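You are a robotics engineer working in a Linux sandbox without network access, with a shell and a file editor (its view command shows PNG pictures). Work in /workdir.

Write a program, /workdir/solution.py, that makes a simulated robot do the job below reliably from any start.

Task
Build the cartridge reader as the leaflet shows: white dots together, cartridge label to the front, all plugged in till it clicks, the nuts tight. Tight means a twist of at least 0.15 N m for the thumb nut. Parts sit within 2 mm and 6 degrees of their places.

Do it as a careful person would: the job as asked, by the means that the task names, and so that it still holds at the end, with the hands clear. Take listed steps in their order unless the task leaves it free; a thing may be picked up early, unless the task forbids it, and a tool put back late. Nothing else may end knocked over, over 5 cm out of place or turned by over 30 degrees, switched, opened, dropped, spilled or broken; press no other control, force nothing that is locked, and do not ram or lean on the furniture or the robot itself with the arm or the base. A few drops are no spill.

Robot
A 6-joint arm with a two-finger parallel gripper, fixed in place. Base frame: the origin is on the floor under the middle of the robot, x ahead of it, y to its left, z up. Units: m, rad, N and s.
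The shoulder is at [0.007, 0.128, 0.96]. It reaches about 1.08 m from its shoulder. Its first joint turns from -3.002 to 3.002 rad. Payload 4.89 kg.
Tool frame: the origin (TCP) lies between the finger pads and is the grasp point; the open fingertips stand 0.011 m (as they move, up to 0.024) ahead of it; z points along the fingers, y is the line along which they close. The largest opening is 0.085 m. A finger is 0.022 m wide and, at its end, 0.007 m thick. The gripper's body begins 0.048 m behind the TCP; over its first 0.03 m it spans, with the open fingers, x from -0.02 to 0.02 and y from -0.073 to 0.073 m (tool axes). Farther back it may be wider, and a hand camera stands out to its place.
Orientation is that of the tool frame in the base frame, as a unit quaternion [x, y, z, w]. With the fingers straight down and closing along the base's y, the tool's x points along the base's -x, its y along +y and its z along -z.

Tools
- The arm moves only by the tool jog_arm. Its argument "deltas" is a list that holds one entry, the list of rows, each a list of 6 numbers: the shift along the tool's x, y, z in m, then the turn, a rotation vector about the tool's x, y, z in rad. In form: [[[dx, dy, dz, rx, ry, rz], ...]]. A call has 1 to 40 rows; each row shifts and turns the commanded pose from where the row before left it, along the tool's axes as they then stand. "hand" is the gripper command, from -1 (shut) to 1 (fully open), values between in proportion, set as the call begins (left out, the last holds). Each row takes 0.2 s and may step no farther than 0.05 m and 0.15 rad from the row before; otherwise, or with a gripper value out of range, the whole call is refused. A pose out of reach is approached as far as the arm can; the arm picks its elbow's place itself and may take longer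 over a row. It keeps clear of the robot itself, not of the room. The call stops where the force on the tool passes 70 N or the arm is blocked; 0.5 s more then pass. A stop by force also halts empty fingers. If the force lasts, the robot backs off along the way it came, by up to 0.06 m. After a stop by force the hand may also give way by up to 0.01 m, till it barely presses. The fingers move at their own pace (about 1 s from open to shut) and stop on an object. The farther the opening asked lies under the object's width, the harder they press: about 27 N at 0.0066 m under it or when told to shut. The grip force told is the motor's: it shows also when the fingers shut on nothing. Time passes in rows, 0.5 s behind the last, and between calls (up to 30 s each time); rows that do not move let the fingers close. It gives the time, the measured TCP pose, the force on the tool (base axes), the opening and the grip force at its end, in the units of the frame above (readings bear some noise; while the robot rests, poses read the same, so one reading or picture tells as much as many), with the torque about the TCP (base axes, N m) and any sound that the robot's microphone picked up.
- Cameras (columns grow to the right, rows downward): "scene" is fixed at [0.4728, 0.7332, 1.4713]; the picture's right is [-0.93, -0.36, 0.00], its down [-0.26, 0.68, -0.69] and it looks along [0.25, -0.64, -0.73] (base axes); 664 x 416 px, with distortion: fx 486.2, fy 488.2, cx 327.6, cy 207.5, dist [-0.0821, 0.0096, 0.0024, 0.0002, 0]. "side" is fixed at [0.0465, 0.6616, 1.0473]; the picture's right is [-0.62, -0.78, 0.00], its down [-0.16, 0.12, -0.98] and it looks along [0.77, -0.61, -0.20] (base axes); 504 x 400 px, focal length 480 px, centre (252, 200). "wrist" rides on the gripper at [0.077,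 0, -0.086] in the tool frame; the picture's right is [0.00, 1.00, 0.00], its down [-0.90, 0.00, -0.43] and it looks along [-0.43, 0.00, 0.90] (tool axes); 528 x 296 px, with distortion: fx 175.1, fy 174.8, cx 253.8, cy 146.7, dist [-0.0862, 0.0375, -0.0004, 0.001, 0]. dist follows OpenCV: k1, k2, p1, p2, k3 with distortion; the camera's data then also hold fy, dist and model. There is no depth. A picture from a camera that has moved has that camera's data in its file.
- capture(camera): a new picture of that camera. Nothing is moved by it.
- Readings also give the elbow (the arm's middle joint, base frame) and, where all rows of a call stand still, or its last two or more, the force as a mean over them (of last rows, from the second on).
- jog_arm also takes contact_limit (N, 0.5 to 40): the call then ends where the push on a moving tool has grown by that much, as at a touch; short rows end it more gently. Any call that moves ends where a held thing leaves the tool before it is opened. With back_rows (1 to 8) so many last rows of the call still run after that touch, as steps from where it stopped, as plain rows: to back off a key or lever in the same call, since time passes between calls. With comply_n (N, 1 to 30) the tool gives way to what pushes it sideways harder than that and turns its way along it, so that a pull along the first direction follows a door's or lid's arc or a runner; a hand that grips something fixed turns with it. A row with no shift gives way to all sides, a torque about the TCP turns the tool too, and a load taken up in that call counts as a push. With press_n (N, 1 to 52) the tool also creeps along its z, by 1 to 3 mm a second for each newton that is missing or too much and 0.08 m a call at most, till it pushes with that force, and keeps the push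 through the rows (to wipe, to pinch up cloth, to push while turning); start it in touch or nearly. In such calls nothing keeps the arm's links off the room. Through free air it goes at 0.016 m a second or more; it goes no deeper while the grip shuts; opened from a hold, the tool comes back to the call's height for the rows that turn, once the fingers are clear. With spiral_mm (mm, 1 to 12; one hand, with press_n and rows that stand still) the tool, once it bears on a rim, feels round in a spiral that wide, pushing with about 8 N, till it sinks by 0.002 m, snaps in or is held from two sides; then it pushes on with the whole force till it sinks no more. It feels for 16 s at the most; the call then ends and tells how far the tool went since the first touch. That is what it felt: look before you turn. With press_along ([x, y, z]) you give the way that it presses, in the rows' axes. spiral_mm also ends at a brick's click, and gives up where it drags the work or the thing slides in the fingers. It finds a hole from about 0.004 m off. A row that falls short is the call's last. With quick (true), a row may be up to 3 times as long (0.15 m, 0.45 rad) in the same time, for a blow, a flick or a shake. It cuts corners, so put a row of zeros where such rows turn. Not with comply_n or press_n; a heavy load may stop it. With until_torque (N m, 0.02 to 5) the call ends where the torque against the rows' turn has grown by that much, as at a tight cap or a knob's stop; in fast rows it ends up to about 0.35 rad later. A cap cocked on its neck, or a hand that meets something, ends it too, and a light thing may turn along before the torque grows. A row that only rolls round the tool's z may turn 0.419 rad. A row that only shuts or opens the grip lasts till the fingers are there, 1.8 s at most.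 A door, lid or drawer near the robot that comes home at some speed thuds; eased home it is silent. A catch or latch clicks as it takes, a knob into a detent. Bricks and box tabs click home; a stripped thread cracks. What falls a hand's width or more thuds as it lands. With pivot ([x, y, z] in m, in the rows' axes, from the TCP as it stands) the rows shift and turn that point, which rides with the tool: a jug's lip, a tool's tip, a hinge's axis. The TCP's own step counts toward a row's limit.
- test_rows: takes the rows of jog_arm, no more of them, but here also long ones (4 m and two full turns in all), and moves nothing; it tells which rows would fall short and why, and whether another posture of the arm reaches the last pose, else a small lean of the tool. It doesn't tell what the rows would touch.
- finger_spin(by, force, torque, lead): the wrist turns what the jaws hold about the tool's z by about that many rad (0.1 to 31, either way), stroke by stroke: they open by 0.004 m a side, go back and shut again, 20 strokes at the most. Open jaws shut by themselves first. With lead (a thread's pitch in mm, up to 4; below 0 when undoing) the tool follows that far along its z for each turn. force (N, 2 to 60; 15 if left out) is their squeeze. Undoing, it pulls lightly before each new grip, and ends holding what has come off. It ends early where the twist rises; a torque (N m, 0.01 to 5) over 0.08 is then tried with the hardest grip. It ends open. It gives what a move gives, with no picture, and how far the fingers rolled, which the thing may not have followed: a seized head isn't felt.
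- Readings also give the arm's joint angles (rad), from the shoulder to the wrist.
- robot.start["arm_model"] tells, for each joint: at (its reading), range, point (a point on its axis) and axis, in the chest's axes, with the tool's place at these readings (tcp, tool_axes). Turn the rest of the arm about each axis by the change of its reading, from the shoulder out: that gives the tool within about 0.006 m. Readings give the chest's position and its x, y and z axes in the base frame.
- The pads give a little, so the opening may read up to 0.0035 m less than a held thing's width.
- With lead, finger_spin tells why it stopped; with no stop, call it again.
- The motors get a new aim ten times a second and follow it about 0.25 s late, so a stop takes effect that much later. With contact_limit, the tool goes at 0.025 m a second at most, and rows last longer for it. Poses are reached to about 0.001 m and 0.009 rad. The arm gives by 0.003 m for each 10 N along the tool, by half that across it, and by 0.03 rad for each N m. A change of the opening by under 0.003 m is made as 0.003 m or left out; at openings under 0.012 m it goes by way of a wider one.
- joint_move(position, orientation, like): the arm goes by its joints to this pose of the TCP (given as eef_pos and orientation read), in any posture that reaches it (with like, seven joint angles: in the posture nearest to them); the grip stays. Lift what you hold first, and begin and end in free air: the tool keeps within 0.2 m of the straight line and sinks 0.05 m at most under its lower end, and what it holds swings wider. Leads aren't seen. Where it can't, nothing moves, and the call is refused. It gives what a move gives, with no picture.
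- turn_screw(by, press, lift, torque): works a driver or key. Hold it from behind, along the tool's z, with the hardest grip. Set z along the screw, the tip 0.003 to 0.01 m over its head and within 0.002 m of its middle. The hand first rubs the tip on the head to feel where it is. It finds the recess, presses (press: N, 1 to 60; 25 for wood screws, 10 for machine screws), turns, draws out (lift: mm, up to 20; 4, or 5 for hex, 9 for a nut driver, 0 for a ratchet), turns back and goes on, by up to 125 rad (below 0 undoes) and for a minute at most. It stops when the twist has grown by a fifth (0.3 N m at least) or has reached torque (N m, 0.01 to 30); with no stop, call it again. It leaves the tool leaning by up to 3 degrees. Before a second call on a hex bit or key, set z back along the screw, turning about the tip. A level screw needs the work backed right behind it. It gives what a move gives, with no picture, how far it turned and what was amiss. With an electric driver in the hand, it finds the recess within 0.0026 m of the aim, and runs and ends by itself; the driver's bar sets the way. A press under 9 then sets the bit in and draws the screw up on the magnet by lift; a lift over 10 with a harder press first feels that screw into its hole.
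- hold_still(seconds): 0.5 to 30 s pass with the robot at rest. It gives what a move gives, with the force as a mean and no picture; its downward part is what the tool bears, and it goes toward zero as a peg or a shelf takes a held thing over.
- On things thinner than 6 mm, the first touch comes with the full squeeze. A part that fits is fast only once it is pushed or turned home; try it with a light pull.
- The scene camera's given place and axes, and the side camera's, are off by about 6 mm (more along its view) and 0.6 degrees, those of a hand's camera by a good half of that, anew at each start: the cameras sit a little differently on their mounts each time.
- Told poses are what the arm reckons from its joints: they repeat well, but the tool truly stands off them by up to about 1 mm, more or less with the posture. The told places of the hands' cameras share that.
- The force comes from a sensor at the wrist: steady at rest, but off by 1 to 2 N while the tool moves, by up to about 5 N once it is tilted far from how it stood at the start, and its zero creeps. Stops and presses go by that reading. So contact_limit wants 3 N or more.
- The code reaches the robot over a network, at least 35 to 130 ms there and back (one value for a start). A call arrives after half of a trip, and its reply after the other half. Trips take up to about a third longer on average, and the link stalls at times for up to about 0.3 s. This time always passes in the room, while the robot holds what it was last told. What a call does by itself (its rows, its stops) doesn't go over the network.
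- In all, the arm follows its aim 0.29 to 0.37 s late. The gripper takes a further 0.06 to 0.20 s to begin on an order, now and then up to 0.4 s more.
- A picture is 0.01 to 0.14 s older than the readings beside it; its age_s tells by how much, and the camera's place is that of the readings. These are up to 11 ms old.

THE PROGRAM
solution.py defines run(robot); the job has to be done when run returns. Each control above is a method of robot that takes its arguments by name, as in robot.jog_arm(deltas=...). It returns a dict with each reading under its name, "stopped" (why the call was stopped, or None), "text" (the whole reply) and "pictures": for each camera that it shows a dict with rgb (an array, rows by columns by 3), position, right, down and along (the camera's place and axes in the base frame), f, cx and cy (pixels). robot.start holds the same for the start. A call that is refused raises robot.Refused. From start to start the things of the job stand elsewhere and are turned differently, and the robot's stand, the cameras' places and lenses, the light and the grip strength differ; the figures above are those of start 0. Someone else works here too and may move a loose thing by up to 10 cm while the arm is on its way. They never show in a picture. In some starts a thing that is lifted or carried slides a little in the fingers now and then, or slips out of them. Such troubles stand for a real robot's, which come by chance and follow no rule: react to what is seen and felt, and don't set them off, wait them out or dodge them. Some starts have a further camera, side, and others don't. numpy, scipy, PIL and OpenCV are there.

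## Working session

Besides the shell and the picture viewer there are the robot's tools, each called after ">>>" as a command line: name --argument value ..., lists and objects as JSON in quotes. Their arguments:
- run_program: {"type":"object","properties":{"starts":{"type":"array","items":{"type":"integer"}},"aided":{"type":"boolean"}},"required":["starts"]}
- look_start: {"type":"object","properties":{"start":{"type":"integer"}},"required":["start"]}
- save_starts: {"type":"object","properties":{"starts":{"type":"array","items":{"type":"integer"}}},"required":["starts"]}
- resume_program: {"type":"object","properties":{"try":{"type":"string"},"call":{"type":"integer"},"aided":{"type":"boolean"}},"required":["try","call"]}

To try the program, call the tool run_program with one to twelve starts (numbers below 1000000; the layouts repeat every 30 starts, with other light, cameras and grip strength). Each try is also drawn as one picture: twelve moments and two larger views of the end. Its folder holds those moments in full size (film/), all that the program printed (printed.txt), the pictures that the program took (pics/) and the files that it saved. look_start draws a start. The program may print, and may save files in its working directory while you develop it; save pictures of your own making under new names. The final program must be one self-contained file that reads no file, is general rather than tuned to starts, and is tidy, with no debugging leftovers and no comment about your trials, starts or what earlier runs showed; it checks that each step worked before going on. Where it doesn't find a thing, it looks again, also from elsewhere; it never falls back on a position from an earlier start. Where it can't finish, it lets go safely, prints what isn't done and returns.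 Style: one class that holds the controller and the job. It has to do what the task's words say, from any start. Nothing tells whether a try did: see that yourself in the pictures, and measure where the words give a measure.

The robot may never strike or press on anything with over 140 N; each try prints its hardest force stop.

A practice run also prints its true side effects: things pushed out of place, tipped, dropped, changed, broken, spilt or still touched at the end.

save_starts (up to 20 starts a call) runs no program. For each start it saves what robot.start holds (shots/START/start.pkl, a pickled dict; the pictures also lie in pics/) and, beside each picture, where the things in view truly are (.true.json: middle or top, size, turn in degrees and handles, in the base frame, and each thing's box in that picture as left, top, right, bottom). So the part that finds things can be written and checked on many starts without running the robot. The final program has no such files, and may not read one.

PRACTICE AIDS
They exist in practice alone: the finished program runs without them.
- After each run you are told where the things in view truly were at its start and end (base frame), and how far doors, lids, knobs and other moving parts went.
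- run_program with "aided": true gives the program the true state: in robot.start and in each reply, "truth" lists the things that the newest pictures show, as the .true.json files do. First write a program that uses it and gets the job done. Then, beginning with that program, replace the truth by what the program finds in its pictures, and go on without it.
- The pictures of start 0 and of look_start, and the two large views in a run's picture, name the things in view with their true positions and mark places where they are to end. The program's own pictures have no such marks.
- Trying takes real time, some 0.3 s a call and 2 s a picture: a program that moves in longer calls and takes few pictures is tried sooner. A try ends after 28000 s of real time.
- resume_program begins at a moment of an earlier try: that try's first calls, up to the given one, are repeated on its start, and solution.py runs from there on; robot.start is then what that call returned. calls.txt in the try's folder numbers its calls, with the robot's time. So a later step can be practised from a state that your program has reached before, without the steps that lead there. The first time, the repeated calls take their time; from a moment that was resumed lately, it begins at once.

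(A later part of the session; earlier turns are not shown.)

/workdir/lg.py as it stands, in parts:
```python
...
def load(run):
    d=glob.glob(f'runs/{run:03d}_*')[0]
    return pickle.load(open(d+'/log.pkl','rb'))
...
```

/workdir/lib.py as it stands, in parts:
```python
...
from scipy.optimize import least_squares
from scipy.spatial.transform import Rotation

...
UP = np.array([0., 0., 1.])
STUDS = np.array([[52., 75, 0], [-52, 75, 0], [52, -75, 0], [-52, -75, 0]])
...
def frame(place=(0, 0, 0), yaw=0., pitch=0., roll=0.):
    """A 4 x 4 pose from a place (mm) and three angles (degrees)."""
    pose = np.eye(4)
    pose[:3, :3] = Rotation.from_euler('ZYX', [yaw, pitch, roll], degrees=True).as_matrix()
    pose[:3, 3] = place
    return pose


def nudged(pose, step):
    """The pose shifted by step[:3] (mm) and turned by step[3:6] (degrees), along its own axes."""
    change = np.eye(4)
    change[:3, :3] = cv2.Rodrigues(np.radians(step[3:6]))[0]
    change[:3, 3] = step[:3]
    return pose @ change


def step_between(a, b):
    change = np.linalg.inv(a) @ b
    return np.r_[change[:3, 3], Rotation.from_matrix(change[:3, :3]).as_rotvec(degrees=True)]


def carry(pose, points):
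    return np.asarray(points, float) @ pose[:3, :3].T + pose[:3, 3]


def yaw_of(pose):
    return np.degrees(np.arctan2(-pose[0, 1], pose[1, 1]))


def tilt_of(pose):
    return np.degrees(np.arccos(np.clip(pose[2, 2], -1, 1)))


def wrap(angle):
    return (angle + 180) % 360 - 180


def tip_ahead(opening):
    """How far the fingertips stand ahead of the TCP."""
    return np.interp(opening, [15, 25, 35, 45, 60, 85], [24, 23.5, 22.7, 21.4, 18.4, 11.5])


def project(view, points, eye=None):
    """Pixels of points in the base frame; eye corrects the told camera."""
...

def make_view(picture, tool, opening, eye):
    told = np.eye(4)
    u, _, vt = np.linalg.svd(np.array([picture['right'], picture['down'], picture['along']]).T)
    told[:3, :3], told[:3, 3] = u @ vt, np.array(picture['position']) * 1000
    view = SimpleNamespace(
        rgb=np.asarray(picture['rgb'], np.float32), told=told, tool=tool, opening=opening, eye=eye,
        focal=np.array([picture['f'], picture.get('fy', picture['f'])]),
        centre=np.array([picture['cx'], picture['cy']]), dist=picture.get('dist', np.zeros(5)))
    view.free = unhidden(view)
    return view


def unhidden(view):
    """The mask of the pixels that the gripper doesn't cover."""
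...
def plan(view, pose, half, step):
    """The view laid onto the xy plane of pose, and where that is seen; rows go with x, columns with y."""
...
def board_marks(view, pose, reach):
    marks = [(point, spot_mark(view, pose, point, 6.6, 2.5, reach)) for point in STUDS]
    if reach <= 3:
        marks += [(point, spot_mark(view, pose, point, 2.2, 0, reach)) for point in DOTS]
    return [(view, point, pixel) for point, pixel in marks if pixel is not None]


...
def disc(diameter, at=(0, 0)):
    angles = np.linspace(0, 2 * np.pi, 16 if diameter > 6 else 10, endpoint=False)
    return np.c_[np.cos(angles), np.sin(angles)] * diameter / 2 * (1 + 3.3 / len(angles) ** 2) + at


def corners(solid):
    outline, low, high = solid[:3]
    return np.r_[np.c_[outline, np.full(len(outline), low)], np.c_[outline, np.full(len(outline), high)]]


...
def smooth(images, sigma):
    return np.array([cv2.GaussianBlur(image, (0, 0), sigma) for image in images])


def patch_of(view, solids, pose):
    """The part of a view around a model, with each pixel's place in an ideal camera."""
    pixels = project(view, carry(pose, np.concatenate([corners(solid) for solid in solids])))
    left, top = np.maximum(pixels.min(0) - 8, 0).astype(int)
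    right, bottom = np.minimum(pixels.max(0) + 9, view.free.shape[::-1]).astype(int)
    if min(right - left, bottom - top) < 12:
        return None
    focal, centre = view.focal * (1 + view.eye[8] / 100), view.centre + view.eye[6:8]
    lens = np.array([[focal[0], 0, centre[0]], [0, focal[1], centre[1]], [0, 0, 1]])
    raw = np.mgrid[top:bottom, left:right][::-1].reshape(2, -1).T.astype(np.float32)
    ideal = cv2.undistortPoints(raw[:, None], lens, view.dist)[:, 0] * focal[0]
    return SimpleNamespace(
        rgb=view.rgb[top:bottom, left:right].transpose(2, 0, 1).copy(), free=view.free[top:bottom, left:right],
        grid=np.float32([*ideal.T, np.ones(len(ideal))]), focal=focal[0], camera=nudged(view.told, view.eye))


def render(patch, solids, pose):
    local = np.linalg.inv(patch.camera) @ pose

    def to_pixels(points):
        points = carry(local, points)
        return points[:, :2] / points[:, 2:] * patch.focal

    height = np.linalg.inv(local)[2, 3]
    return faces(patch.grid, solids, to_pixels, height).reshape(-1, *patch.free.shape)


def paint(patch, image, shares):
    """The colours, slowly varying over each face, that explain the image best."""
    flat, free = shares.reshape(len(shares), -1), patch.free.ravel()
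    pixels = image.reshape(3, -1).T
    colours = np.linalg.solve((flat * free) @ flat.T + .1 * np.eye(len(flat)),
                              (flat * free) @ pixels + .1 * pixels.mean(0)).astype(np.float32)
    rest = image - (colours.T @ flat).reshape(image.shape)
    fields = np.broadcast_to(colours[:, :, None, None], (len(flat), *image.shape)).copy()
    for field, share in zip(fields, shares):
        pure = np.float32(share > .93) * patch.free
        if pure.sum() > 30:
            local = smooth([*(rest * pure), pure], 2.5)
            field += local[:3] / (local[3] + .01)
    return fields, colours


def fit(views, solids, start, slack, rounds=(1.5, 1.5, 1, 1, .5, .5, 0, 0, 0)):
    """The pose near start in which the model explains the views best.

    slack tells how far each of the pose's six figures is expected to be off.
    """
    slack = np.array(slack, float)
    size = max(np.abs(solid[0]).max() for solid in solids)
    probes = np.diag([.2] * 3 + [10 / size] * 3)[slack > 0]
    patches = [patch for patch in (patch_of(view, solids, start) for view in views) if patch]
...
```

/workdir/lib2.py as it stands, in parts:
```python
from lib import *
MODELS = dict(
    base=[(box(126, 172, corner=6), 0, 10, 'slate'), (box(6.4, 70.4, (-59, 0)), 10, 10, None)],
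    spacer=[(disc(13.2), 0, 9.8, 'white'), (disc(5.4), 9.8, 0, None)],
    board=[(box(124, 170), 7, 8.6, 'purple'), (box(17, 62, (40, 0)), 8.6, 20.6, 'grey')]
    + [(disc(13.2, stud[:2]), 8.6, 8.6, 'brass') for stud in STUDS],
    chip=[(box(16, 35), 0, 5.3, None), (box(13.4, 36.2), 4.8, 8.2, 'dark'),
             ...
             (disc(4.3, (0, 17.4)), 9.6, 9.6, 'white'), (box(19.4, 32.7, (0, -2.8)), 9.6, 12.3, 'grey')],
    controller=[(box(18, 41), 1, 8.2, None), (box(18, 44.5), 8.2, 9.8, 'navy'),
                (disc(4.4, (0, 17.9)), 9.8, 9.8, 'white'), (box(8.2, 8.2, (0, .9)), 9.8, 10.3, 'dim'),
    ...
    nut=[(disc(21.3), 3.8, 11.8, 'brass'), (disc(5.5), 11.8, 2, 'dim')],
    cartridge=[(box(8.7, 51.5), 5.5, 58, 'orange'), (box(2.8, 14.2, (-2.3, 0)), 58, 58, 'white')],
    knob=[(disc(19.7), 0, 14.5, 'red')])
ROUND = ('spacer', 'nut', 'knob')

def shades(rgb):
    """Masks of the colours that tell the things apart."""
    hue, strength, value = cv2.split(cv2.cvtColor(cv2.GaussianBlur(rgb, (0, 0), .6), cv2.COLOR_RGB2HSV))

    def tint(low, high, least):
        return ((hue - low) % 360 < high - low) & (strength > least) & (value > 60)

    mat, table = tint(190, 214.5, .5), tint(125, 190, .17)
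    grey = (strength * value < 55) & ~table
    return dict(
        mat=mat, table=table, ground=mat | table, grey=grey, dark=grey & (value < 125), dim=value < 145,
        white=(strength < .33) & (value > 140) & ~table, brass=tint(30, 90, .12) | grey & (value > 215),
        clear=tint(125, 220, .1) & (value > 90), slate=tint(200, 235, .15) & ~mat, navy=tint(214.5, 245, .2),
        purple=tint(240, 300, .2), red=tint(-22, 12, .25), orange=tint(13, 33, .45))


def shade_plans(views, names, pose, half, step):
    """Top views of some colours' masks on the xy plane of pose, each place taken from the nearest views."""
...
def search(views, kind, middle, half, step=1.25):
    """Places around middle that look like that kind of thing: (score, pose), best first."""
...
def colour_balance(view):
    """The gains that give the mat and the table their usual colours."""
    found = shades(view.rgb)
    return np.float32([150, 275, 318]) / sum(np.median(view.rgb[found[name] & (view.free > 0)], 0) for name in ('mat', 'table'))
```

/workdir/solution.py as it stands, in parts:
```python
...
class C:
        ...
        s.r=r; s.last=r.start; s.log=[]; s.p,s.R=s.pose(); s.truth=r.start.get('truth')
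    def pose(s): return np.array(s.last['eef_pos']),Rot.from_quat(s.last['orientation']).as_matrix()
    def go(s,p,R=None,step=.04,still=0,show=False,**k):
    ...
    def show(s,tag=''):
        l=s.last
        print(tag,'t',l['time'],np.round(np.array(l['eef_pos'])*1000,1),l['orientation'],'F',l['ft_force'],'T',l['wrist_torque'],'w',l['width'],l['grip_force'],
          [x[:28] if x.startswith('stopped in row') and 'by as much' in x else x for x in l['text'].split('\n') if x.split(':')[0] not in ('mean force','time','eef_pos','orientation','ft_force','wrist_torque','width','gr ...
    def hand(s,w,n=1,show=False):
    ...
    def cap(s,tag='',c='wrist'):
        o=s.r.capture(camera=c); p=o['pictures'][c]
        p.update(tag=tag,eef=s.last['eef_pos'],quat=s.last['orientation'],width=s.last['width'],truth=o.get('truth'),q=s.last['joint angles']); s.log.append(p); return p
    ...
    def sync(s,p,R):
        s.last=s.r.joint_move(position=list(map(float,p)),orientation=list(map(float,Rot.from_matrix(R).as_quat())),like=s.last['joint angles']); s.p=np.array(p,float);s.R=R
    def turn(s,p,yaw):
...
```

```bash
cd /workdir && export OPENBLAS_NUM_THREADS=1
python - <<'E'
a=open('lib.py').read(); b=open('lib2.py').read().replace('from lib import *\n','')
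consts=b[:b.index('def shades')].rstrip()+'\n'; funcs=b[b.index('def shades'):]
# fit works on given patches and reports its cost
old=a[a.index('def fit('):]
new='''def fit(patches, solids, start, slack, blurs=(1.5, 1.5, 1, 1, .5, .5, 0, 0, 0, 0)):
    """The pose near start in which the model explains the patches best, and the misfit that is left.

    slack tells how far each of the pose's six figures is expected to be off.
    """
    slack = np.array(slack, float)
    size = max(np.abs(solid[0]).max() for solid in solids)
    probes = np.diag([.2] * 3 + [10 / size] * 3)[slack > 0]
    pose, misfit = start, 0
    for blur in blurs:
        sigma = np.hypot(.7, blur)
        stiffness = np.diag(slack[slack > 0] ** -2.)
        pull = -stiffness @ step_between(start, pose)[slack > 0]
        misfit = 0
        for patch in patches:
            image = smooth(patch.rgb, blur) if blur else patch.rgb
            sharp = render(patch, solids, pose)
            shares = smooth(sharp, sigma)
            fields = paint(patch, image, shares)
            rest = image - np.einsum('kij,kcij->cij', shares, fields)
            changes = [render(patch, solids, nudged(pose, probe)) - sharp for probe in probes]
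            slopes = np.array([smooth(np.einsum('kij,kcij->cij', change, fields), sigma).ravel() / probe.sum()
                               for change, probe in zip(changes, probes)])
            squares = (rest ** 2).sum(0)
            weights = np.tile((patch.free / (squares + 30 ** 2)).ravel(), 3) / sigma ** 2
            stiffness += (slopes * weights) @ slopes.T
            pull += (slopes * weights) @ rest.ravel()
            misfit += (patch.free * np.log1p(squares / 30 ** 2)).sum()
        step = np.zeros(6)
        step[slack > 0] = 1.4 * np.linalg.solve(stiffness, pull)
        pose = nudged(pose, step)
    return SimpleNamespace(pose=pose, misfit=misfit)
'''
a=a.replace(old,new).replace("return fields, colours","return fields")
old=a[a.index('def patch_of('):a.index('def render(')]
new='''def patches_of(views, solids, pose):
    """The parts of the views around a model, with each pixel's place in an ideal camera."""
    points = carry(pose, np.concatenate([corners(solid) for solid in solids]))
    patches = []
    for view in views:
        pixels = project(view, points)
        left, top = np.maximum(pixels.min(0) - 8, 0).astype(int)
        right, bottom = np.minimum(pixels.max(0) + 9, view.free.shape[::-1]).astype(int)
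        if min(right - left, bottom - top) < 12:
            continue
        focal, centre = view.focal * (1 + view.eye[8] / 100), view.centre + view.eye[6:8]
        lens = np.array([[focal[0], 0, centre[0]], [0, focal[1], centre[1]], [0, 0, 1]])
        raw = np.mgrid[top:bottom, left:right][::-1].reshape(2, -1).T.astype(np.float32)
        ideal = cv2.undistortPoints(raw[:, None], lens, view.dist)[:, 0] * focal[0]
        patches.append(SimpleNamespace(
            rgb=view.rgb[top:bottom, left:right].transpose(2, 0, 1).copy(), free=view.free[top:bottom, left:right],
            grid=np.float32([*ideal.T, np.ones(len(ideal))]), focal=focal[0], camera=nudged(view.told, view.eye)))
    return patches


'''
a=a.replace(old,new)
a=a.replace("def make_view(picture, tool, opening, eye):","def make_view(picture, tool, opening, eye, gains):").replace("rgb=np.asarray(picture['rgb'], np.float32), told","rgb=np.asarray(picture['rgb'], np.float32) * gains, told").replace("    view.free = unhidden(view)\n","    view.free, view.shades = unhidden(view), shades(view.rgb)\n")
a=a.replace("import Rotation","import Rotation, Slerp")
funcs=funcs.replace("clear=tint(125, 220, .1) & (value > 90)","clear=tint(125, 220, .1) & (value > 90) & ~dark").replace("dark=grey & (value < 125)","dark=dark").replace("    return dict(\n        mat","    dark = grey & (value < 125)\n    return dict(\n        mat").replace("    found = shades(view.rgb)\n","").replace("found[name] & (view","view.shades[name] & (view")
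extra='''

def adjust(marks, pose, slack, eye_slack=None):
    """The board's pose that fits its marks, the camera's corrections if they may vary too, and the miss in pixels."""
    eye = marks[0][0].eye

    def corrections(x):
        return eye if eye_slack is None else x[6:] * eye_slack

    def misses(x):
        board = nudged(pose, x[:6] * slack)
        return np.concatenate([project(view, carry(board, point), corrections(x)) - pixel
                               for view, point, pixel in marks] + [.15 * x])

    start = np.zeros(6) if eye_slack is None else np.r_[np.zeros(6), eye / eye_slack]
    best = least_squares(misses, start, loss='soft_l1', f_scale=.3)
    return nudged(pose, best.x[:6] * slack), corrections(best.x), np.sqrt(np.mean(best.fun[:2 * len(marks)] ** 2))


def tube_contrast(views, cover):
    """How plainly the faintest of the clear cover's four tubes shows, were the cover in that pose."""
    contrasts = []
    for stud in STUDS:
        plans = [plan(view, cover @ frame(stud + [-40, 0, 23]), 8, 1.) for view in views]
        spreads = [image[..., 0].std() for image, seen in plans if seen.all()]
        contrasts += [np.median(spreads)] if spreads else []
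    return min(contrasts, default=0)


def room_map(views, pose, half, name, step=2.):
    """Top view of where any of the views shows bare ground of that name."""
    n = round(half / step)
    x, y = np.mgrid[-n:n + 1, -n:n + 1] * step
    points = carry(pose, np.stack([x, y, 0 * x], -1))
    bare = [cv2.remap(view.shades[name] * view.free, project(view, points).astype(np.float32), None, cv2.INTER_NEAREST)
            for view in views]
    return points, np.max(bare, 0)
'''
open('head.py','w').write(a+'\n\n'+funcs+extra+'\n\n'+consts)
E
cat > job.py <<'E'

# How each kind is gripped across its x: the fingertips' place on it and its width there.
GRIPS = dict(spacer=((0, 0, 1.5), 12.5), board=((40, 0, 10.5), 16.5), chip=((0, 0, 4.5), 16), display=((0, 0, 5.5), 27),
             controller=((0, 0, 5.5), 18), cover=((0, 0, 26), 18.7), nut=((0, 0, 3), 20), knob=((0, 0, 5), 19.5),
             cartridge=((0, 0, 42), 9))
LEAST_SCORE = dict(spacer=.55, board=.18, chip=.45, display=.2, controller=.18, cover=.28, nut=.42, knob=.5, cartridge=.25)
BENCH = 744
REACH = 905


class Unfinished(Exception):
    """The job can't go on."""


class Setback(Exception):
    """The part at hand has to be fetched anew."""


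def hand_pose(place, heading, lean=0.):
    """The tool pointing down, turned to a heading and leant about its closing line."""
    return frame(place, heading, 180 + lean)


def shifted(pose, shift):
    return frame(shift) @ pose


def swing(place):
    """The first joint's angle with the tool above a place."""
    x, y = place[0] - 60, place[1]
    return np.degrees(np.arctan2(y, x) - np.arcsin(133 / max(np.hypot(x, y), 200)))


def twist(pose):
    """The tool's heading away from the middle of the wrist's range."""
    return wrap(yaw_of(pose) - swing(pose[:3, 3]))


def overreach(pose):
    wrist = carry(pose, [0, 0, -242])
    return np.hypot(wrist[0] - 60, wrist[1]) - REACH


def apart(a, b):
    return np.hypot(*(a[:2, 3] - b[:2, 3]))


def grip_on(kind, side):
    """The tool's pose in the frame of a part that it grips."""
    tips, width = GRIPS[kind]
    return hand_pose(tips + UP * tip_ahead(width), side)


def finger_tips(tool, opening):
    return carry(tool, [(x, side * (opening / 2 + y), tip_ahead(opening))
                        for x in (-11, 0, 11) for y in (0, 8) for side in (1, -1)])


class Builder:
    """Moves the arm, finds the parts with the hand camera and builds the cartridge reader."""

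    def __init__(self, robot):
        self.robot, self.reply = robot, robot.start
        self.aim, self.adrift, self.told = self.tool, False, ''
        self.eye, self.gains = np.zeros(9), np.ones(3, np.float32)
        self.base = self.board = self.cover = None
        self.overview, self.surveys, self.struck_off = [], 0, []
        self.views, self.held, self.lost = [], None, None
        self.done = []

    # The arm

    @property
    def tool(self):
        pose = frame(np.array(self.reply['eef_pos']) * 1000)
        pose[:3, :3] = Rotation.from_quat(self.reply['orientation']).as_matrix()
        return pose

    @property
    def opening(self):
        return self.reply['width'] * 1000

    def call(self, control, **arguments):
        self.reply = getattr(self.robot, control)(**arguments)
        self.told += self.reply['text']
        if self.reply['stopped'] or 'press_n' in arguments or control == 'finger_spin':
            self.aim, self.adrift = self.tool, True
        if self.held and control != 'finger_spin' and self.opening < GRIPS[self.held.kind][1] - 5:
            self.lost, self.held = self.tool[:3, 3], None
            raise Setback('it slipped out of the fingers')
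        return not self.reply['stopped']

    def move(self, goal, stride=45, opening=None, **options):
        """Goes straight to the goal, turning the wrist within its range. Tells whether it got there."""
        ends = np.array([self.aim, goal])
        headings = [swing(pose[:3, 3]) + twist(pose) for pose in ends]
        leans = Rotation.from_matrix([(frame(yaw=-heading) @ pose)[:3, :3] for heading, pose in zip(headings, ends)])
        way, lean = np.linalg.norm(np.diff(ends[:, :3, 3], axis=0)), np.degrees((leans[0].inv() * leans[1]).magnitude())
        rolls_only = way + lean + 180 - tilt_of(goal) < 1e-4
        count = int(max(way / stride, (np.ptp(headings) + lean) / (23 if rolls_only else 8))) + 1
        poses = []
        for share in np.linspace(0, 1, count + 1):
            pose = np.eye(4)
            pose[:3, :3] = Slerp([0, 1], leans)(share).as_matrix()
            poses.append(frame([1 - share, share] @ ends[:, :3, 3], np.interp(share, [0, 1], headings)) @ pose)
        rows = [(step_between(a, b) * np.repeat([1e-3, np.pi / 180], 3)).round(7).tolist() for a, b in zip(poses, poses[1:])]
        rows.append([0.] * 6)
        if opening is not None:
            options['hand'] = opening / 42.5 - 1
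        self.aim = goal
        return all(self.call('jog_arm', deltas=[rows[k:k + 38]], **options) for k in range(0, len(rows), 38))

    def settle(self, goal):
        """Goes to a pose close by in free air, exactly, also where a stop has left the aim uncertain."""
        if self.adrift:
            self.move(goal)
            self.adrift = False
            try:
                self.call('joint_move', position=(goal[:3, 3] / 1000).tolist(), like=self.reply['joint angles'],
                          orientation=Rotation.from_matrix(goal[:3, :3]).as_quat().tolist())
            except self.robot.Refused:
                self.adrift = True
        elif np.abs(step_between(self.aim, goal)).max() > .01:
            self.move(goal)

    def travel(self, goal, opening=None):
        """Goes to a pose by a way on which the fingers and what they hold clear the studs."""
        hanging = 24 if self.held or self.opening < 80 or (opening or 85) < 80 else 12
        if self.held:
            hanging = max(hanging, self.held.pose[2, 3])
        level = (BENCH if self.base is None else self.base[2, 3]) + 68 + hanging
        if apart(self.aim, goal) > 1 or abs(wrap(yaw_of(goal) - yaw_of(self.aim))) > 5:
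            if self.aim[2, 3] < level - .1:
                self.move(shifted(self.aim, UP * (level - self.aim[2, 3])), 30)
            self.move(shifted(goal, UP * max(level - goal[2, 3], 0)), opening=opening)
        elif opening is not None:
            self.move(goal, opening=opening)
        self.settle(goal)

    def feel(self, goal, limit=6):
        """Goes gently to the goal or to the first touch. Tells how far short it ends."""
        self.move(goal, 5, contact_limit=limit)
        return np.linalg.norm(self.tool[:3, 3] - goal[:3, 3])

    def press(self, force, **options):
        self.call('jog_arm', deltas=[[[0.] * 6] * 6], press_n=force, **options)

    def set_opening(self, opening):
        self.call('jog_arm', deltas=[[[0.] * 6]], hand=opening / 42.5 - 1)

    def let_go(self):
        """Opens a little and draws the fingers back along their length."""
        self.held = None
        self.set_opening(self.opening + 6.5)
        self.move(nudged(self.aim, [0, 0, -35, 0, 0, 0]), 12)

    # Seeing

    def look(self):
        picture = self.robot.capture(camera='wrist')['pictures']['wrist']
        return make_view(picture, self.tool, self.opening, self.eye, self.gains)

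    def look_from(self, pose):
        while overreach(pose) > 0:
            pose = shifted(pose, -5 * pose[:3, 3] * [1, 1, 0] / np.hypot(*pose[:2, 3]))
        self.travel(pose, None if self.opening > 80 else 85)
        return self.look()

    def look_around(self, place, height=82):
        """Four views of a place, one from each side."""
        above = np.r_[place[:2], self.base[2, 3] + height]
        turns = [-135, -45, 45, 135][::-1 if twist(self.aim) > 0 else 1]
        self.views = [self.look_from(hand_pose(above, swing(above) + turn)) for turn in turns]
        return self.views

    def ground(self, points):
        """The height of what lies under points: base plate, mat or table."""
        x, y, _ = np.moveaxis(carry(np.linalg.inv(self.base), points), -1, 0)
        on_base, on_mat = (abs(x) < 63) & (abs(y) < 86), (abs(x + 10) < 151) & (abs(y) < 321)
        return self.base[2, 3] + np.select([on_base, on_mat], [10, 0], -4)

    def find_base(self):
        """Finds the base roughly, from high above the bench."""
        for x, y in ((600, 90), (500, -150), (500, 300), (700, -150), (700, 300)):
            view = self.look_from(hand_pose([x, y, BENCH + 356], 0, -8))
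            if min(view.shades['mat'].mean(), view.shades['table'].mean()) < .01:
                continue
            self.gains = self.gains * colour_balance(view)
            found = search([self.look()], 'base', np.array([x + 130., y, BENCH]), (280, 330), 3.)
            if found and found[0][0] > .65:
                self.base = frame(found[0][1][:3, 3], wrap(2 * yaw_of(found[0][1])) / 2)
                return
        raise Unfinished("the base wasn't found")

    def calibrate(self):
        """Works out how the hand camera truly sits, from views of the board's rings."""
        for _ in range(3):
            place = self.locate('board')[:3, 3] + UP * 9
            views = list(self.views)
            for turn, angle, lean, height in ((-60, 40, -30, 107), (0, 10, 0, 150), (60, 40, -30, 107), (90, 15, 0, 87)):
                pose = hand_pose(place + UP * height, swing(place) + turn, lean)
                camera = carry(pose, [77, 0, -86]) - place
                back = frame(yaw=yaw_of(pose))[:3, 0] * camera[2] * np.tan(np.radians(angle))
                views.append(self.look_from(shifted(pose, -back - camera * [1, 1, 0])))
            found = search(views[:4], 'board', place - UP * 9, (20, 20), 2.5)
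            pose = found and self.read_board(views, found[0][1], np.array([5, 5, 5, .5, .5, .5, 1, 1, 1]))
            if isinstance(pose, np.ndarray):
                return
            self.eye[:] = 0
        raise Unfinished("the hand camera couldn't be checked against the board")

    def read_board(self, views, pose, eye_slack=None):
        """The board's exact pose by its rings and dots, or None where they don't agree."""
        for reach in (18, 8, 3, 2):
            marks = [mark for view in (views[:4] if reach > 8 else views) for mark in board_marks(view, pose, reach)]
            if len(marks) < 6:
                return None
            pose, self.eye[:], miss = adjust(marks, pose, np.full(6, 10), eye_slack)
        return pose if miss < .5 and len(marks) >= 3 * len(views) else None

    def measure_base(self):
        """Finds the base exactly: its plate with the yellow strip at the front, then its studs."""
        solids, stud = MODELS['base'], [(disc(4), 10, 55)]
        for _ in range(3):
            views = self.look_around(self.base[:3, 3], 106)
            starts = [frame(pose[:3, 3], yaw_of(pose) + turn) for turn in (0, 180)
                      for _, pose in search(views, 'base', self.base[:3, 3], (40, 40), 2.)[:1]]
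            strips = [shade_plans(views, ['brass'], pose @ frame((-59, 0, 10)), (8, 30), 1.).mean() for pose in starts]
            if max(strips, default=0) < .2:
                self.find_base()
                continue
            start = starts[np.argmax(strips)]
            self.base = fit(patches_of(views, solids, start), solids, start, (5, 5, 5, 0, 0, 3), (3, 2, 1, 1, .5, 0, 0)).pose
            starts = [self.base @ frame(place) for place in STUDS]
            studs = np.array([fit(patches_of(views, stud, start), stud, start, (2, 2, 0, 0, 0, 0)).pose[:3, 3] for start in starts])
            best = least_squares(lambda x: (carry(self.base @ frame((*x[:2], 0), x[2]), STUDS) - studs).ravel(), np.zeros(3))
            if np.abs(best.fun).max() < 1.2:
                self.base = self.base @ frame((*best.x[:2], 0), best.x[2])
                return
        raise Unfinished("the base's studs weren't found")

    def survey(self):
        """Takes pictures of the whole bench; each time from other places."""
        heading = (0, 25, -25)[self.surveys % 3]
        stations = [(x, y * side) for x, side in ((-160, 1), (-10, -1)) for y in (280, 0, -280)]
        camera = hand_pose(UP * 156, heading) @ frame((-77, 0, 0))
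        self.overview = [self.look_from(self.base @ frame((x + 20 * (self.surveys % 2), y, 0)) @ camera) for x, y in stations]
        self.surveys, self.struck_off = self.surveys + 1, []

    def sightings(self, views, kind, middle, half):
        """Where the views show loose parts of a kind, the likeliest first."""
        middle = np.r_[middle[:2], self.base[2, 3]]
        found = [pose for score, pose in search(views, kind, middle, half, 2.5 if kind == 'board' else 1.25)
                 if score > LEAST_SCORE[kind] and all(apart(pose, seat) > 9 for name, seat in self.done if name == kind)]
        if kind == 'cover':
            found = [pose @ frame(yaw=turn) for pose in found for turn in (0, 180)]
            found = [pose for pose in sorted(found, key=lambda pose: -tube_contrast(views, pose)) if tube_contrast(views, pose) > 8]
        return found

    def locate(self, kind):
        """Hovers above a loose part of that kind, with four views of it at hand, and tells its rough pose."""
        last_survey = self.surveys + 3
        while True:
            if self.lost is not None:
                place, self.lost = self.lost, None
            else:
                places = [pose[:3, 3] for pose in self.overview and self.sightings(self.overview, kind, carry(self.base, [-10, 0, 0]), (220, 460))
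                          if all(apart(pose, other) > 8 for name, other in self.struck_off if name == kind)]
                if not places:
                    if self.surveys == last_survey:
                        raise Unfinished(f"the {kind} wasn't found")
                    self.survey()
                    continue
                place = places[0]
                if kind != 'board':
                    self.struck_off.append((kind, frame(place)))
            for _ in range(3):
                found = self.sightings(self.look_around(place), kind, place, (120, 120))
                if not found:
                    break
                pose = min(found, key=lambda pose: apart(pose, frame(place)))
                if apart(pose, frame(place)) < 20:
                    self.struck_off += [(kind, pose)] * (kind != 'board')
                    return pose
                place = pose[:3, 3]
            self.struck_off.append((kind, frame(place)))

    def measure(self, kind, pose):
        """The exact pose of a part that has just been located, or None."""
        if kind == 'board':
            return self.read_board(self.views, pose)
        solids, turn = MODELS[kind], 0 if kind in ROUND else 6
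        pose = frame([*pose[:2, 3], self.ground(pose[:3, 3])], yaw_of(pose))
        patches = patches_of(self.views, solids, pose)
        starts = [pose]
        if kind == 'spacer':
            starts += [pose @ frame(UP * 9, yaw, 25) @ frame(UP * -9) for yaw in range(0, 360, 90)]
            starts += [pose @ frame(UP * 6.5, yaw, 90) @ frame(UP * -5) for yaw in range(0, 180, 45)]
        free = min((fit(patches, solids, start, (3, 3, 3, 15, 15, turn)) for start in starts), key=lambda result: result.misfit)
        self.note('free', kind, free.pose)
        if tilt_of(free.pose) > 7:
            return free.pose
        top = UP * solids[-1][1]
        flat = frame(carry(free.pose, top) - top, yaw_of(free.pose))
        return fit(patches, solids, flat, (3, 3, 1, 0, 0, turn), (.5, 0, 0, 0)).pose

    def note(self, *what):
        pass

    # Handling

    def choose_grip(self, kind, part):
        """The part's pose, turned about its axis if it is round, and the tool's pose to grip it."""
        width = GRIPS[kind][1]
        if kind not in ROUND:
            return part, min((part @ grip_on(kind, side) for side in (90, -90)), key=lambda pose: abs(twist(pose)))
        if tilt_of(part) > 1:
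            return self.choose_level_grip(kind, part)
        points, bare = room_map(self.views, frame(part[:3, 3]), 50, 'ground')
        bare = cv2.morphologyEx(bare, cv2.MORPH_CLOSE, np.ones((3, 3), np.uint8))
        clutter = points[(bare == 0) & (np.linalg.norm(points - part[:3, 3], axis=-1) > width / 2 + 4) | self.under_cover(points)]

        def room(pose):
            tips = finger_tips(pose, width + 12)
            gap = np.linalg.norm(tips[:, None, :2] - clutter[:, :2], axis=-1).min(initial=10)
            return gap - abs(twist(pose)) / 100 - np.ptp(self.ground(tips)) / 4

        parts = [frame(part[:3, 3], swing(part[:3, 3]) + turn - 90) for turn in range(-90, 90, 15)]
        part = max(parts, key=lambda pose: room(pose @ grip_on(kind, 90)))
        return part, part @ grip_on(kind, 90)

    def choose_level_grip(self, kind, part):
        """For a round part that leans or lies: an upright grip, from which leaning the hand stands the part up."""
        middle = carry(part, UP * MODELS[kind][0][2] / 2)
        axis, tilt = part[:3, 2], tilt_of(part)
        heading = np.degrees(np.arctan2(-axis[1], -axis[0]))
        if abs(wrap(heading - swing(middle))) > (90 if tilt > 60 else 155):
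            heading, tilt = heading + 180, -min(tilt, 180 - tilt)
            tilt = 180 + tilt if tilt < -60 else tilt
        part = frame(middle, heading, -tilt, 0) @ frame(UP * -MODELS[kind][0][2] / 2, -90)
        tool = hand_pose(middle + UP * 19, heading) @ frame((5 if tilt > 60 else 0, 0, 0))
        return part, tool

    def under_cover(self, points):
        if self.cover is None:
            return np.zeros(points.shape[:-1], bool)
        x, y, _ = np.moveaxis(carry(np.linalg.inv(self.cover), points), -1, 0)
        return (abs(x + 40) < 66) & (abs(y) < 89)

    def grasp(self, kind, part):
        width = GRIPS[kind][1]
        part, goal = self.choose_grip(kind, part)
        tips, outward = carry(goal, UP * tip_ahead(width)), goal[:3, 3] * [1, 1, 0] / np.hypot(*goal[:2, 3])
        while overreach(goal) > 10:
            goal = shifted(nudged(frame(tips), np.r_[0, 0, 0, np.cross(outward, UP)]) @ shifted(goal, -tips), (0, 0, 0))
        tips = np.r_[finger_tips(goal, width), finger_tips(goal, width + 12)]
        goal = shifted(goal, UP * max(0, (self.ground(tips) + 1.2 - tips[:, 2]).max()))
        clear = max(self.base[2, 3] + 94 - goal[2, 3], 30)
        self.travel(nudged(goal, [0, 0, -clear, 0, 0, 0]), width + 12)
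        if not any(apart(pose, part) < (14 if kind == 'board' else 8) for pose in self.sightings([self.look()], kind, part[:3, 3], (15, 15))):
            self.note('not seen', kind, part)
        short = self.feel(goal)
        if short > 3:
            self.move(nudged(self.aim, [0, 0, -20, 0, 0, 0]))
            self.lost = part[:3, 3]
            raise Setback('the fingers met something')
        held = step_between(np.linalg.inv(goal) @ part, np.linalg.inv(self.tool) @ part)
        self.set_opening(0)
        self.note('gripped', kind, part)
        if abs(self.opening - width) > 3:
            self.set_opening(min(max(width, self.opening) + 10, 85))
            self.lost = part[:3, 3]
            raise Setback('the grip missed it')
        pose = nudged(np.linalg.inv(goal) @ part, [0, held[1], held[2], 0, 0, 0])
        self.held = SimpleNamespace(kind=kind, pose=pose)
        self.held.first = self.see_hold()
        self.move(shifted(self.aim, UP * 15), 8)

    def see_hold(self):
        """The held part's pose in the tool's frame, as the hand camera sees it."""
        kind, view = self.held.kind, self.look()
        pose = view.tool @ self.held.pose
        if kind == 'board':
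            for reach in (12, 3, 2):
                marks = board_marks(view, pose, reach)
                if len(marks) >= 2:
                    pose = adjust(marks, pose, np.array([.5, 3, 2, 5, 1, 1]))[0]
        else:
            solids = MODELS[kind]
            pose = fit(patches_of([view], solids, pose), solids, pose, (0, 2, 1, 0 if kind in ROUND else 2, 0, 0)).pose
        self.note('hold', kind, pose)
        return np.linalg.inv(view.tool) @ pose

    def free_spot(self, near, front_only):
        """A place on the mat with room around it."""
        points, bare = room_map(self.views, frame([*near[:2], self.base[2, 3]]), 160, 'mat')
        bare[self.under_cover(points)] = 0
        room = cv2.distanceTransform(np.pad(bare, 1), cv2.DIST_L2, 5)[1:-1, 1:-1] * 2
        worth = np.minimum(room, 40) - np.linalg.norm(points - near, axis=-1) / 25
        if front_only:
            worth -= np.maximum(carry(np.linalg.inv(self.base), points)[..., 0] + 125, 0) / 2
        return points[np.unravel_index(worth.argmax(), worth.shape)]

    def set_down(self):
        """Stands the held part on a free, flat place on the mat."""
        kind, held = self.held.kind, self.held.pose
        lean = np.degrees(np.arctan2(held[0, 2], -held[2, 2]))
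        steep = kind in ROUND and lean > 40
        spot = self.free_spot(self.tool[:3, 3], steep)
        if kind in ROUND:
            heading = swing(spot) + (150 if swing(spot) > 0 else -150) * steep
            goal = hand_pose(spot, heading, np.clip(lean, -15, 55 if steep else 15))
        else:
            goal = frame(spot, yaw_of(self.aim @ held)) @ np.linalg.inv(held)
        outline = carry(goal @ held, np.concatenate([corners(solid) for solid in MODELS[kind]] + [np.zeros((1, 3))]))
        lowest = np.r_[outline, finger_tips(goal, self.opening)][:, 2].min()
        goal = shifted(goal, spot - [*(goal @ held)[:2, 3], lowest])
        self.travel(shifted(goal, UP * 12))
        self.feel(shifted(goal, UP * -.5), 4)
        self.note('set down', kind, goal @ held)
        self.let_go()
        self.lost = spot

    def fetch(self, kind):
        """Takes a part of that kind so that it sits square in the fingers."""
        for _ in range(6):
            rough = self.locate(kind)
            part = self.measure(kind, rough)
            if part is None:
                self.lost = rough[:3, 3]
                continue
            self.note('found', kind, part)
            self.grasp(kind, part)
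            if tilt_of(part) < 1 or kind in ('board', 'cover', 'cartridge'):
                return
            self.set_down()
        raise Setback("it wouldn't lie flat")

    def bring(self, seat, above):
        """Holds the part that high above its seat. Tells the tool's pose with the part seated."""
        kind = self.held.kind
        if kind in ROUND:
            seat = frame(seat[:3, 3], yaw_of(self.aim @ self.held.pose) - twist(self.aim))
        goal = seat @ np.linalg.inv(self.held.pose)
        if kind in ('board', 'cover'):
            self.travel(frame(self.base[:3, 3] + UP * (75 + self.held.pose[2, 3])) @ shifted(self.aim, -self.aim[:3, 3]))
        self.travel(shifted(goal, UP * (above + 4)))
        seen = self.see_hold()
        self.note('slide', kind, step_between(self.held.first, seen).round(1), step_between(self.held.pose, seen).round(1))
        if kind == 'board':
            self.held.pose = seen
        goal = seat @ np.linalg.inv(self.held.pose)
        self.settle(shifted(goal, UP * above))
        return goal

    def height_over(self, goal):
        return self.tool[2, 3] - goal[2, 3]

    def slide_on(self, seat, stud_length, spiral):
        """Lowers the held part over its stud or studs, till it rests on its seat."""
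        for _ in range(3):
            goal = self.bring(seat, stud_length + 3)
            self.feel(shifted(goal, UP * -1), 4)
            self.note('touch', self.held.kind, self.height_over(goal))
            for _ in range(2):
                if self.height_over(goal) > 2:
                    self.press(8, spiral_mm=spiral)
                    self.note('spiral', self.held.kind, step_between(goal, self.tool).round(1))
            if self.height_over(goal) < 2:
                return
            self.move(shifted(self.aim, UP * (stud_length + 6 - self.height_over(goal))), 8)
        self.look_and_set_down()

    def look_and_set_down(self):
        self.set_down()
        raise Setback("it wouldn't go into its place")

    def plug_in(self, seat, depth, force):
        """Pushes the held part into its seat till it clicks."""
        self.told = ''
        for attempt in range(4):
            goal = self.bring(seat, depth + 3)
            self.feel(goal, 4)
            self.note('touch', self.held.kind, step_between(goal, self.tool).round(1))
            self.press(force, **({'spiral_mm': 3} if attempt else {}))
            self.note('pressed', self.held.kind, step_between(goal, self.tool).round(1))
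            if 'snap' in self.told:
                return
            self.move(shifted(self.aim, UP * (depth + 6 - self.height_over(goal))), 5)
        self.look_and_set_down()

    def tighten(self):
        self.held = None
        for _ in range(6):
            self.call('finger_spin', by=31, lead=.8, torque=.22)
            if 'rose to the torque' in self.reply['text']:
                return
        raise Unfinished("a nut didn't come tight")

    # The job

    def install(self, kind, seat, fasten):
        for _ in range(6):
            try:
                self.fetch(kind)
                fasten(seat)
            except Setback as setback:
                print(f'The {kind} has to be fetched again: {setback}.')
                continue
            self.let_go()
            self.done.append((kind, seat))
            self.note('done', kind, seat)
            return
        raise Unfinished(f"the {kind} couldn't be put in its place")

    def screw_on(self, seat):
        self.slide_on(shifted(seat, UP * 5), 5, 4)
        self.tighten()

    def measure_board(self):
        seat = self.base @ frame(UP * 13)
        self.board = self.read_board(self.look_around(seat[:3, 3], 96), seat)
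        self.note('board', 'board', self.board, step_between(seat, self.board).round(2))
        if self.board is None or np.abs(step_between(seat, self.board)).max() > 2:
            raise Unfinished("the board doesn't sit on its spacers")
        self.board = frame(self.board[:3, 3] + UP * 8.6, yaw_of(self.board))

    def prepare(self):
        self.find_base()
        self.survey()
        self.calibrate()
        self.measure_base()
        self.cover = next(iter(self.sightings(self.overview, 'cover', self.base[:3, 3], (220, 460))), None)

    def steps(self):
        yield self.prepare
        for stud in STUDS:
            yield lambda: self.install('spacer', self.base @ frame(stud + UP * 10), lambda seat: self.slide_on(seat, 46, 5))
        yield lambda: self.install('board', self.base @ frame(UP * 13), lambda seat: self.slide_on(seat, 36, 3))
        yield self.measure_board
        for kind, place, depth in (('chip', (8, 42, 0), 3), ('chip', (-28, 42, 0), 3),
                                   ('display', (-30, -10, 2), 7), ('controller', (8, -10, 2), 7)):
            yield lambda: self.install(kind, self.board @ frame(place), lambda seat: self.plug_in(seat, depth, 24))
        yield lambda: self.install('cover', self.base @ frame((40, 0, 22)), lambda seat: self.slide_on(seat, 36, 3))
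        self.cover = None
        for stud in STUDS:
            yield lambda: self.install('nut', self.base @ frame(stud + UP * 46), self.screw_on)
        yield lambda: self.install('knob', self.board @ frame((-12, -50, 27)), lambda seat: self.plug_in(seat, 12, 20))
        yield lambda: self.install('cartridge', self.board @ frame((40, 0, 3.5)), lambda seat: self.plug_in(seat, 32, 25))

    def build(self):
        try:
            for step in self.steps():
                step()
        except Unfinished as trouble:
            print(f'Not finished: {trouble}.')
        self.move(shifted(self.aim, UP * 80))


def run(robot):
    Builder(robot).build()
E
cat > dev.py <<'E'


import builtins, pickle, time as _time, traceback
_out = open('out.txt', 'w')
def print(*a): builtins.print(*a, file=_out, flush=True)
NAMES = dict(spacer='spacer', board='board', chip='chip', display='display', controller='controller', cover='cover', nut='nut', knob='knob', cartridge='cartridge')
HALF = dict(spacer=5, board=26.6, chip=4, display=6, controller=6.3, cover=17, nut=6, knob=7.5, cartridge=29)
PLAIN = ('mean force', 'time', 'eef_pos', 'orientation', 'ft_force', 'wrist_torque', 'width', 'grip_force', 'joint angles', 'elbow', 'chest position', 'chest axes', "joints allow a turn about the tool's z of")
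class Dev(Builder):
    truth = None; calls = 0; shots = 0
    def call(self, control, **a):
        self.calls += 1
        try: return super().call(control, **a)
        finally:
            r = self.reply
            x = [t[:70] for t in r['text'].split('\n') if t.split(':')[0] not in PLAIN]
            if x or 'press_n' in a: print('    %.0f #%d' % (r['time'], self.calls), control[:6], {k: v for k, v in a.items() if k not in ('deltas', 'like', 'position', 'orientation')}, self.tool[:3, 3].round(1), r['ft_force'], 'w%.1f' % self.opening, x)
    def look(self):
        self.calls += 1
        o = self.robot.capture(camera='wrist'); p = o['pictures']['wrist']; self.truth = o.get('truth')
        with open('log.pkl', 'ab') as f:
            pickle.dump(dict(p, rgb=cv2.imencode('.png', p['rgb'])[1], tool=self.tool, opening=self.opening, eye=self.eye.copy(), gains=self.gains, truth=self.truth, call=self.calls, time=self.reply['time'], held=self.held and (self.held.kind, self.held.pose), base=self.base), f)
        self.shots += 1
        return make_view(p, self.tool, self.opening, self.eye, self.gains)
    def note(self, tag, kind, *what):
        text = []
        for w in what:
            if isinstance(w, np.ndarray) and w.shape == (4, 4):
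                m = carry(w, [-40 * (kind == 'cover'), 0, HALF[kind]])
                text.append('%s yaw %.1f tilt %.1f' % (m.round(1), yaw_of(w), tilt_of(w)))
                T = [t for t in self.truth or [] if NAMES[kind] in t['name']]
                if T:
                    t = min(T, key=lambda t: np.linalg.norm(np.array(t['centre']) * 1000 - m))
                    text.append('| err %s yaw %.0f true tilt %s' % ((m - np.array(t['centre']) * 1000).round(1), 0 if kind in ROUND else wrap(yaw_of(w) - t['yaw'] - 90), t['tilt']))
            else: text.append(np.round(w, 1) if isinstance(w, float) else w)
        print('%.0f p%d' % (self.reply['time'], self.shots - 1), tag, kind, *text)
    def survey(self):
        print('%.0f p%d survey' % (self.reply['time'], self.shots)); super().survey()
    def tighten(self):
        if not SKIP_SPIN: return super().tighten()
    def build(self):
        np.set_printoptions(suppress=True, linewidth=200)
        first = 0
        if RESUME:
            state = pickle.load(open('/workdir/runs/%s/state%d.pkl' % RESUME, 'rb')); first = RESUME[1]
            self.__dict__.update(state); self.overview = [make_view(*a[:3], self.eye, self.gains) for a in self.overview]
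        try:
            for k, step in enumerate(self.steps()):
                if k < first: continue
                if k > LAST: break
                state = {a: b for a, b in self.__dict__.items() if a not in ('robot', 'views', 'reply', 'overview')}
                state['overview'] = [(dict(rgb=np.uint8(np.round(v.rgb / self.gains)), right=v.told[:3, 0], down=v.told[:3, 1], along=v.told[:3, 2], position=v.told[:3, 3] / 1000, f=v.focal[0], fy=v.focal[1], cx=v.centre[0], cy=v.centre[1], dist=v.dist), v.tool, v.opening) for v in self.overview]
                pickle.dump(state, open('state%d.pkl' % k, 'wb'))
                print('== step', k, 'after call', self.calls, 'time %.0f cpu %.0f' % (self.reply['time'], _time.process_time()))
                step()
                if k == 0: print('eye', self.eye.round(2), 'base', self.base[:3, 3].round(1), 'yaw %.2f' % yaw_of(self.base), 'cover', self.cover is not None)
            print('FINISHED')
        except Unfinished as trouble: print(f'Not finished: {trouble}.')
        except Exception: print(traceback.format_exc())
        self.held = None
        self.move(shifted(self.aim, UP * 80))
def run(robot): Dev(robot).build()
E
cat > mk.sh <<'E'
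#!/bin/bash
# ./mk.sh            -> final program;  ./mk.sh "LAST=6;SKIP_SPIN=1;RESUME=('019_start1',3)" -> dev build
cd /workdir; cat head.py job.py > main.py
if [ -z "$1" ]; then cp main.py solution.py; else (cat main.py dev.py; echo "LAST=99;SKIP_SPIN=0;RESUME=None;$1") > solution.py; fi
python -c "import ast;ast.parse(open('solution.py').read())"
E
chmod +x mk.sh; ./mk.sh "LAST=2"; python -c "import solution"; rm -f out.txt
```

```text
(no output)
```

>>> run_program --starts '[1,7]' --aided true

```text
start 1: the program ran to its end; ended at 129 s after 90 calls; force stops 0; side effects: none; picture: runs/019_start1/film.png
truly, at the start (base frame, m): spacer middle [0.568, -0.116, 0.747], turned 132.0 degrees; spacer middle [0.621, 0.228, 0.749], turned 100.0 degrees; spacer middle [0.571, 0.107, 0.748], turned 92.0 degrees; spacer middle [0.567, 0.004, 0.745], turned 76.0 degrees; reader board middle [0.8, 0.251, 0.771], turned -90.0 degrees; clear cover middle [0.824, -0.192, 0.759], turned -172.0 degrees; memory chip middle [0.685, 0.186, 0.748], turned -90.0 degrees; memory chip middle [0.582, 0.185, 0.748], turned -162.0 degrees; controller module middle [0.569, 0.25, 0.75], turned 142.0 degrees; display module middle [0.664, 0.254, 0.75], turned 12.0 degrees; thumb nut middle [0.667, -0.121, 0.75], turned -161.0 degrees; thumb nut middle [0.685, -0.159, 0.75], turned -90.0 degrees; thumb nut middle [0.625, -0.104, 0.75], turned -90.0 degrees; thumb nut middle [0.637, -0.171, 0.75], turned 137.0 degrees; menu knob middle [0.651, -0.334, 0.747], turned -112.0 degrees; game cartridge middle [0.685, -0.226, 0.773], turned -90.0 degrees
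truly, at the end (base frame, m): spacer middle [0.568, -0.116, 0.747], turned 132.0 degrees; spacer middle [0.787, 0.111, 0.759], turned 100.0 degrees; spacer middle [0.571, 0.107, 0.748], turned 92.0 degrees; spacer middle [0.683, 0.112, 0.759], turned 76.0 degrees; reader board middle [0.8, 0.251, 0.771], turned -90.0 degrees; clear cover middle [0.824, -0.192, 0.759], turned -173.0 degrees; memory chip middle [0.685, 0.186, 0.748], turned -90.0 degrees; memory chip middle [0.582, 0.185, 0.748], turned -162.0 degrees; controller module middle [0.569, 0.25, 0.75], turned 142.0 degrees; display module middle [0.664, 0.254, 0.75], turned 12.0 degrees; thumb nut middle [0.667, -0.121, 0.75], turned -161.0 degrees; thumb nut middle [0.685, -0.159, 0.75], turned -90.0 degrees; thumb nut middle [0.625, -0.104, 0.75], turned -90.0 degrees; thumb nut middle [0.637, -0.171, 0.75], turned 137.0 degrees; menu knob middle [0.651, -0.334, 0.747], turned -112.0 degrees; game cartridge middle [0.685, -0.226, 0.773], turned -90.0 degrees

start 7: the program ran to its end; ended at 137 s after 91 calls; force stops 0; side effects: none; picture: runs/019_start7/film.png
truly, at the start (base frame, m): spacer middle [0.556, 0.042, 0.749], turned -160.0 degrees; spacer middle [0.517, 0.151, 0.745], turned -89.0 degrees; spacer middle [0.666, -0.026, 0.749], turned -166.0 degrees; spacer middle [0.516, 0.225, 0.746], turned 98.0 degrees; reader board middle [0.761, 0.371, 0.771], turned -93.0 degrees; clear cover middle [0.75, -0.079, 0.761], turned -90.0 degrees; memory chip middle [0.653, 0.251, 0.748], turned 18.0 degrees; memory chip middle [0.534, -0.012, 0.748], turned 90.0 degrees; controller module middle [0.635, 0.361, 0.751], turned -90.0 degrees; display module middle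 [0.521, 0.36, 0.75], turned -9.0 degrees; thumb nut middle [0.65, 0.015, 0.75], turned -37.0 degrees; thumb nut middle [0.635, -0.059, 0.75], turned -90.0 degrees; thumb nut middle [0.575, -0.004, 0.75], turned -90.0 degrees; thumb nut middle [0.575, -0.059, 0.75], turned -90.0 degrees; menu knob middle [0.528, -0.22, 0.747], turned 50.0 degrees; game cartridge middle [0.635, -0.126, 0.773], turned -90.0 degrees
truly, at the end (base frame, m): spacer middle [0.633, 0.212, 0.759], turned -166.0 degrees; spacer middle [0.736, 0.211, 0.759], turned -89.0 degrees; spacer middle [0.666, -0.026, 0.749], turned -166.0 degrees; spacer middle [0.516, 0.225, 0.746], turned 98.0 degrees; reader board middle [0.761, 0.371, 0.771], turned -93.0 degrees; clear cover middle [0.75, -0.079, 0.761], turned -90.0 degrees; memory chip middle [0.653, 0.251, 0.748], turned 18.0 degrees; memory chip middle [0.534, -0.012, 0.748], turned 90.0 degrees; controller module middle [0.635, 0.361, 0.751], turned -90.0 degrees; display module middle [0.521, 0.36, 0.75], turned -9.0 degrees; thumb nut middle [0.65, 0.015, 0.75], turned -37.0 degrees; thumb nut middle [0.635, -0.059, 0.75], turned -90.0 degrees; thumb nut middle [0.575, -0.004, 0.75], turned -90.0 degrees; thumb nut middle [0.575, -0.059, 0.75], turned -90.0 degrees; menu knob middle [0.528, -0.22, 0.747], turned 50.0 degrees; game cartridge middle [0.635, -0.126, 0.773], turned -90.0 degrees
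```

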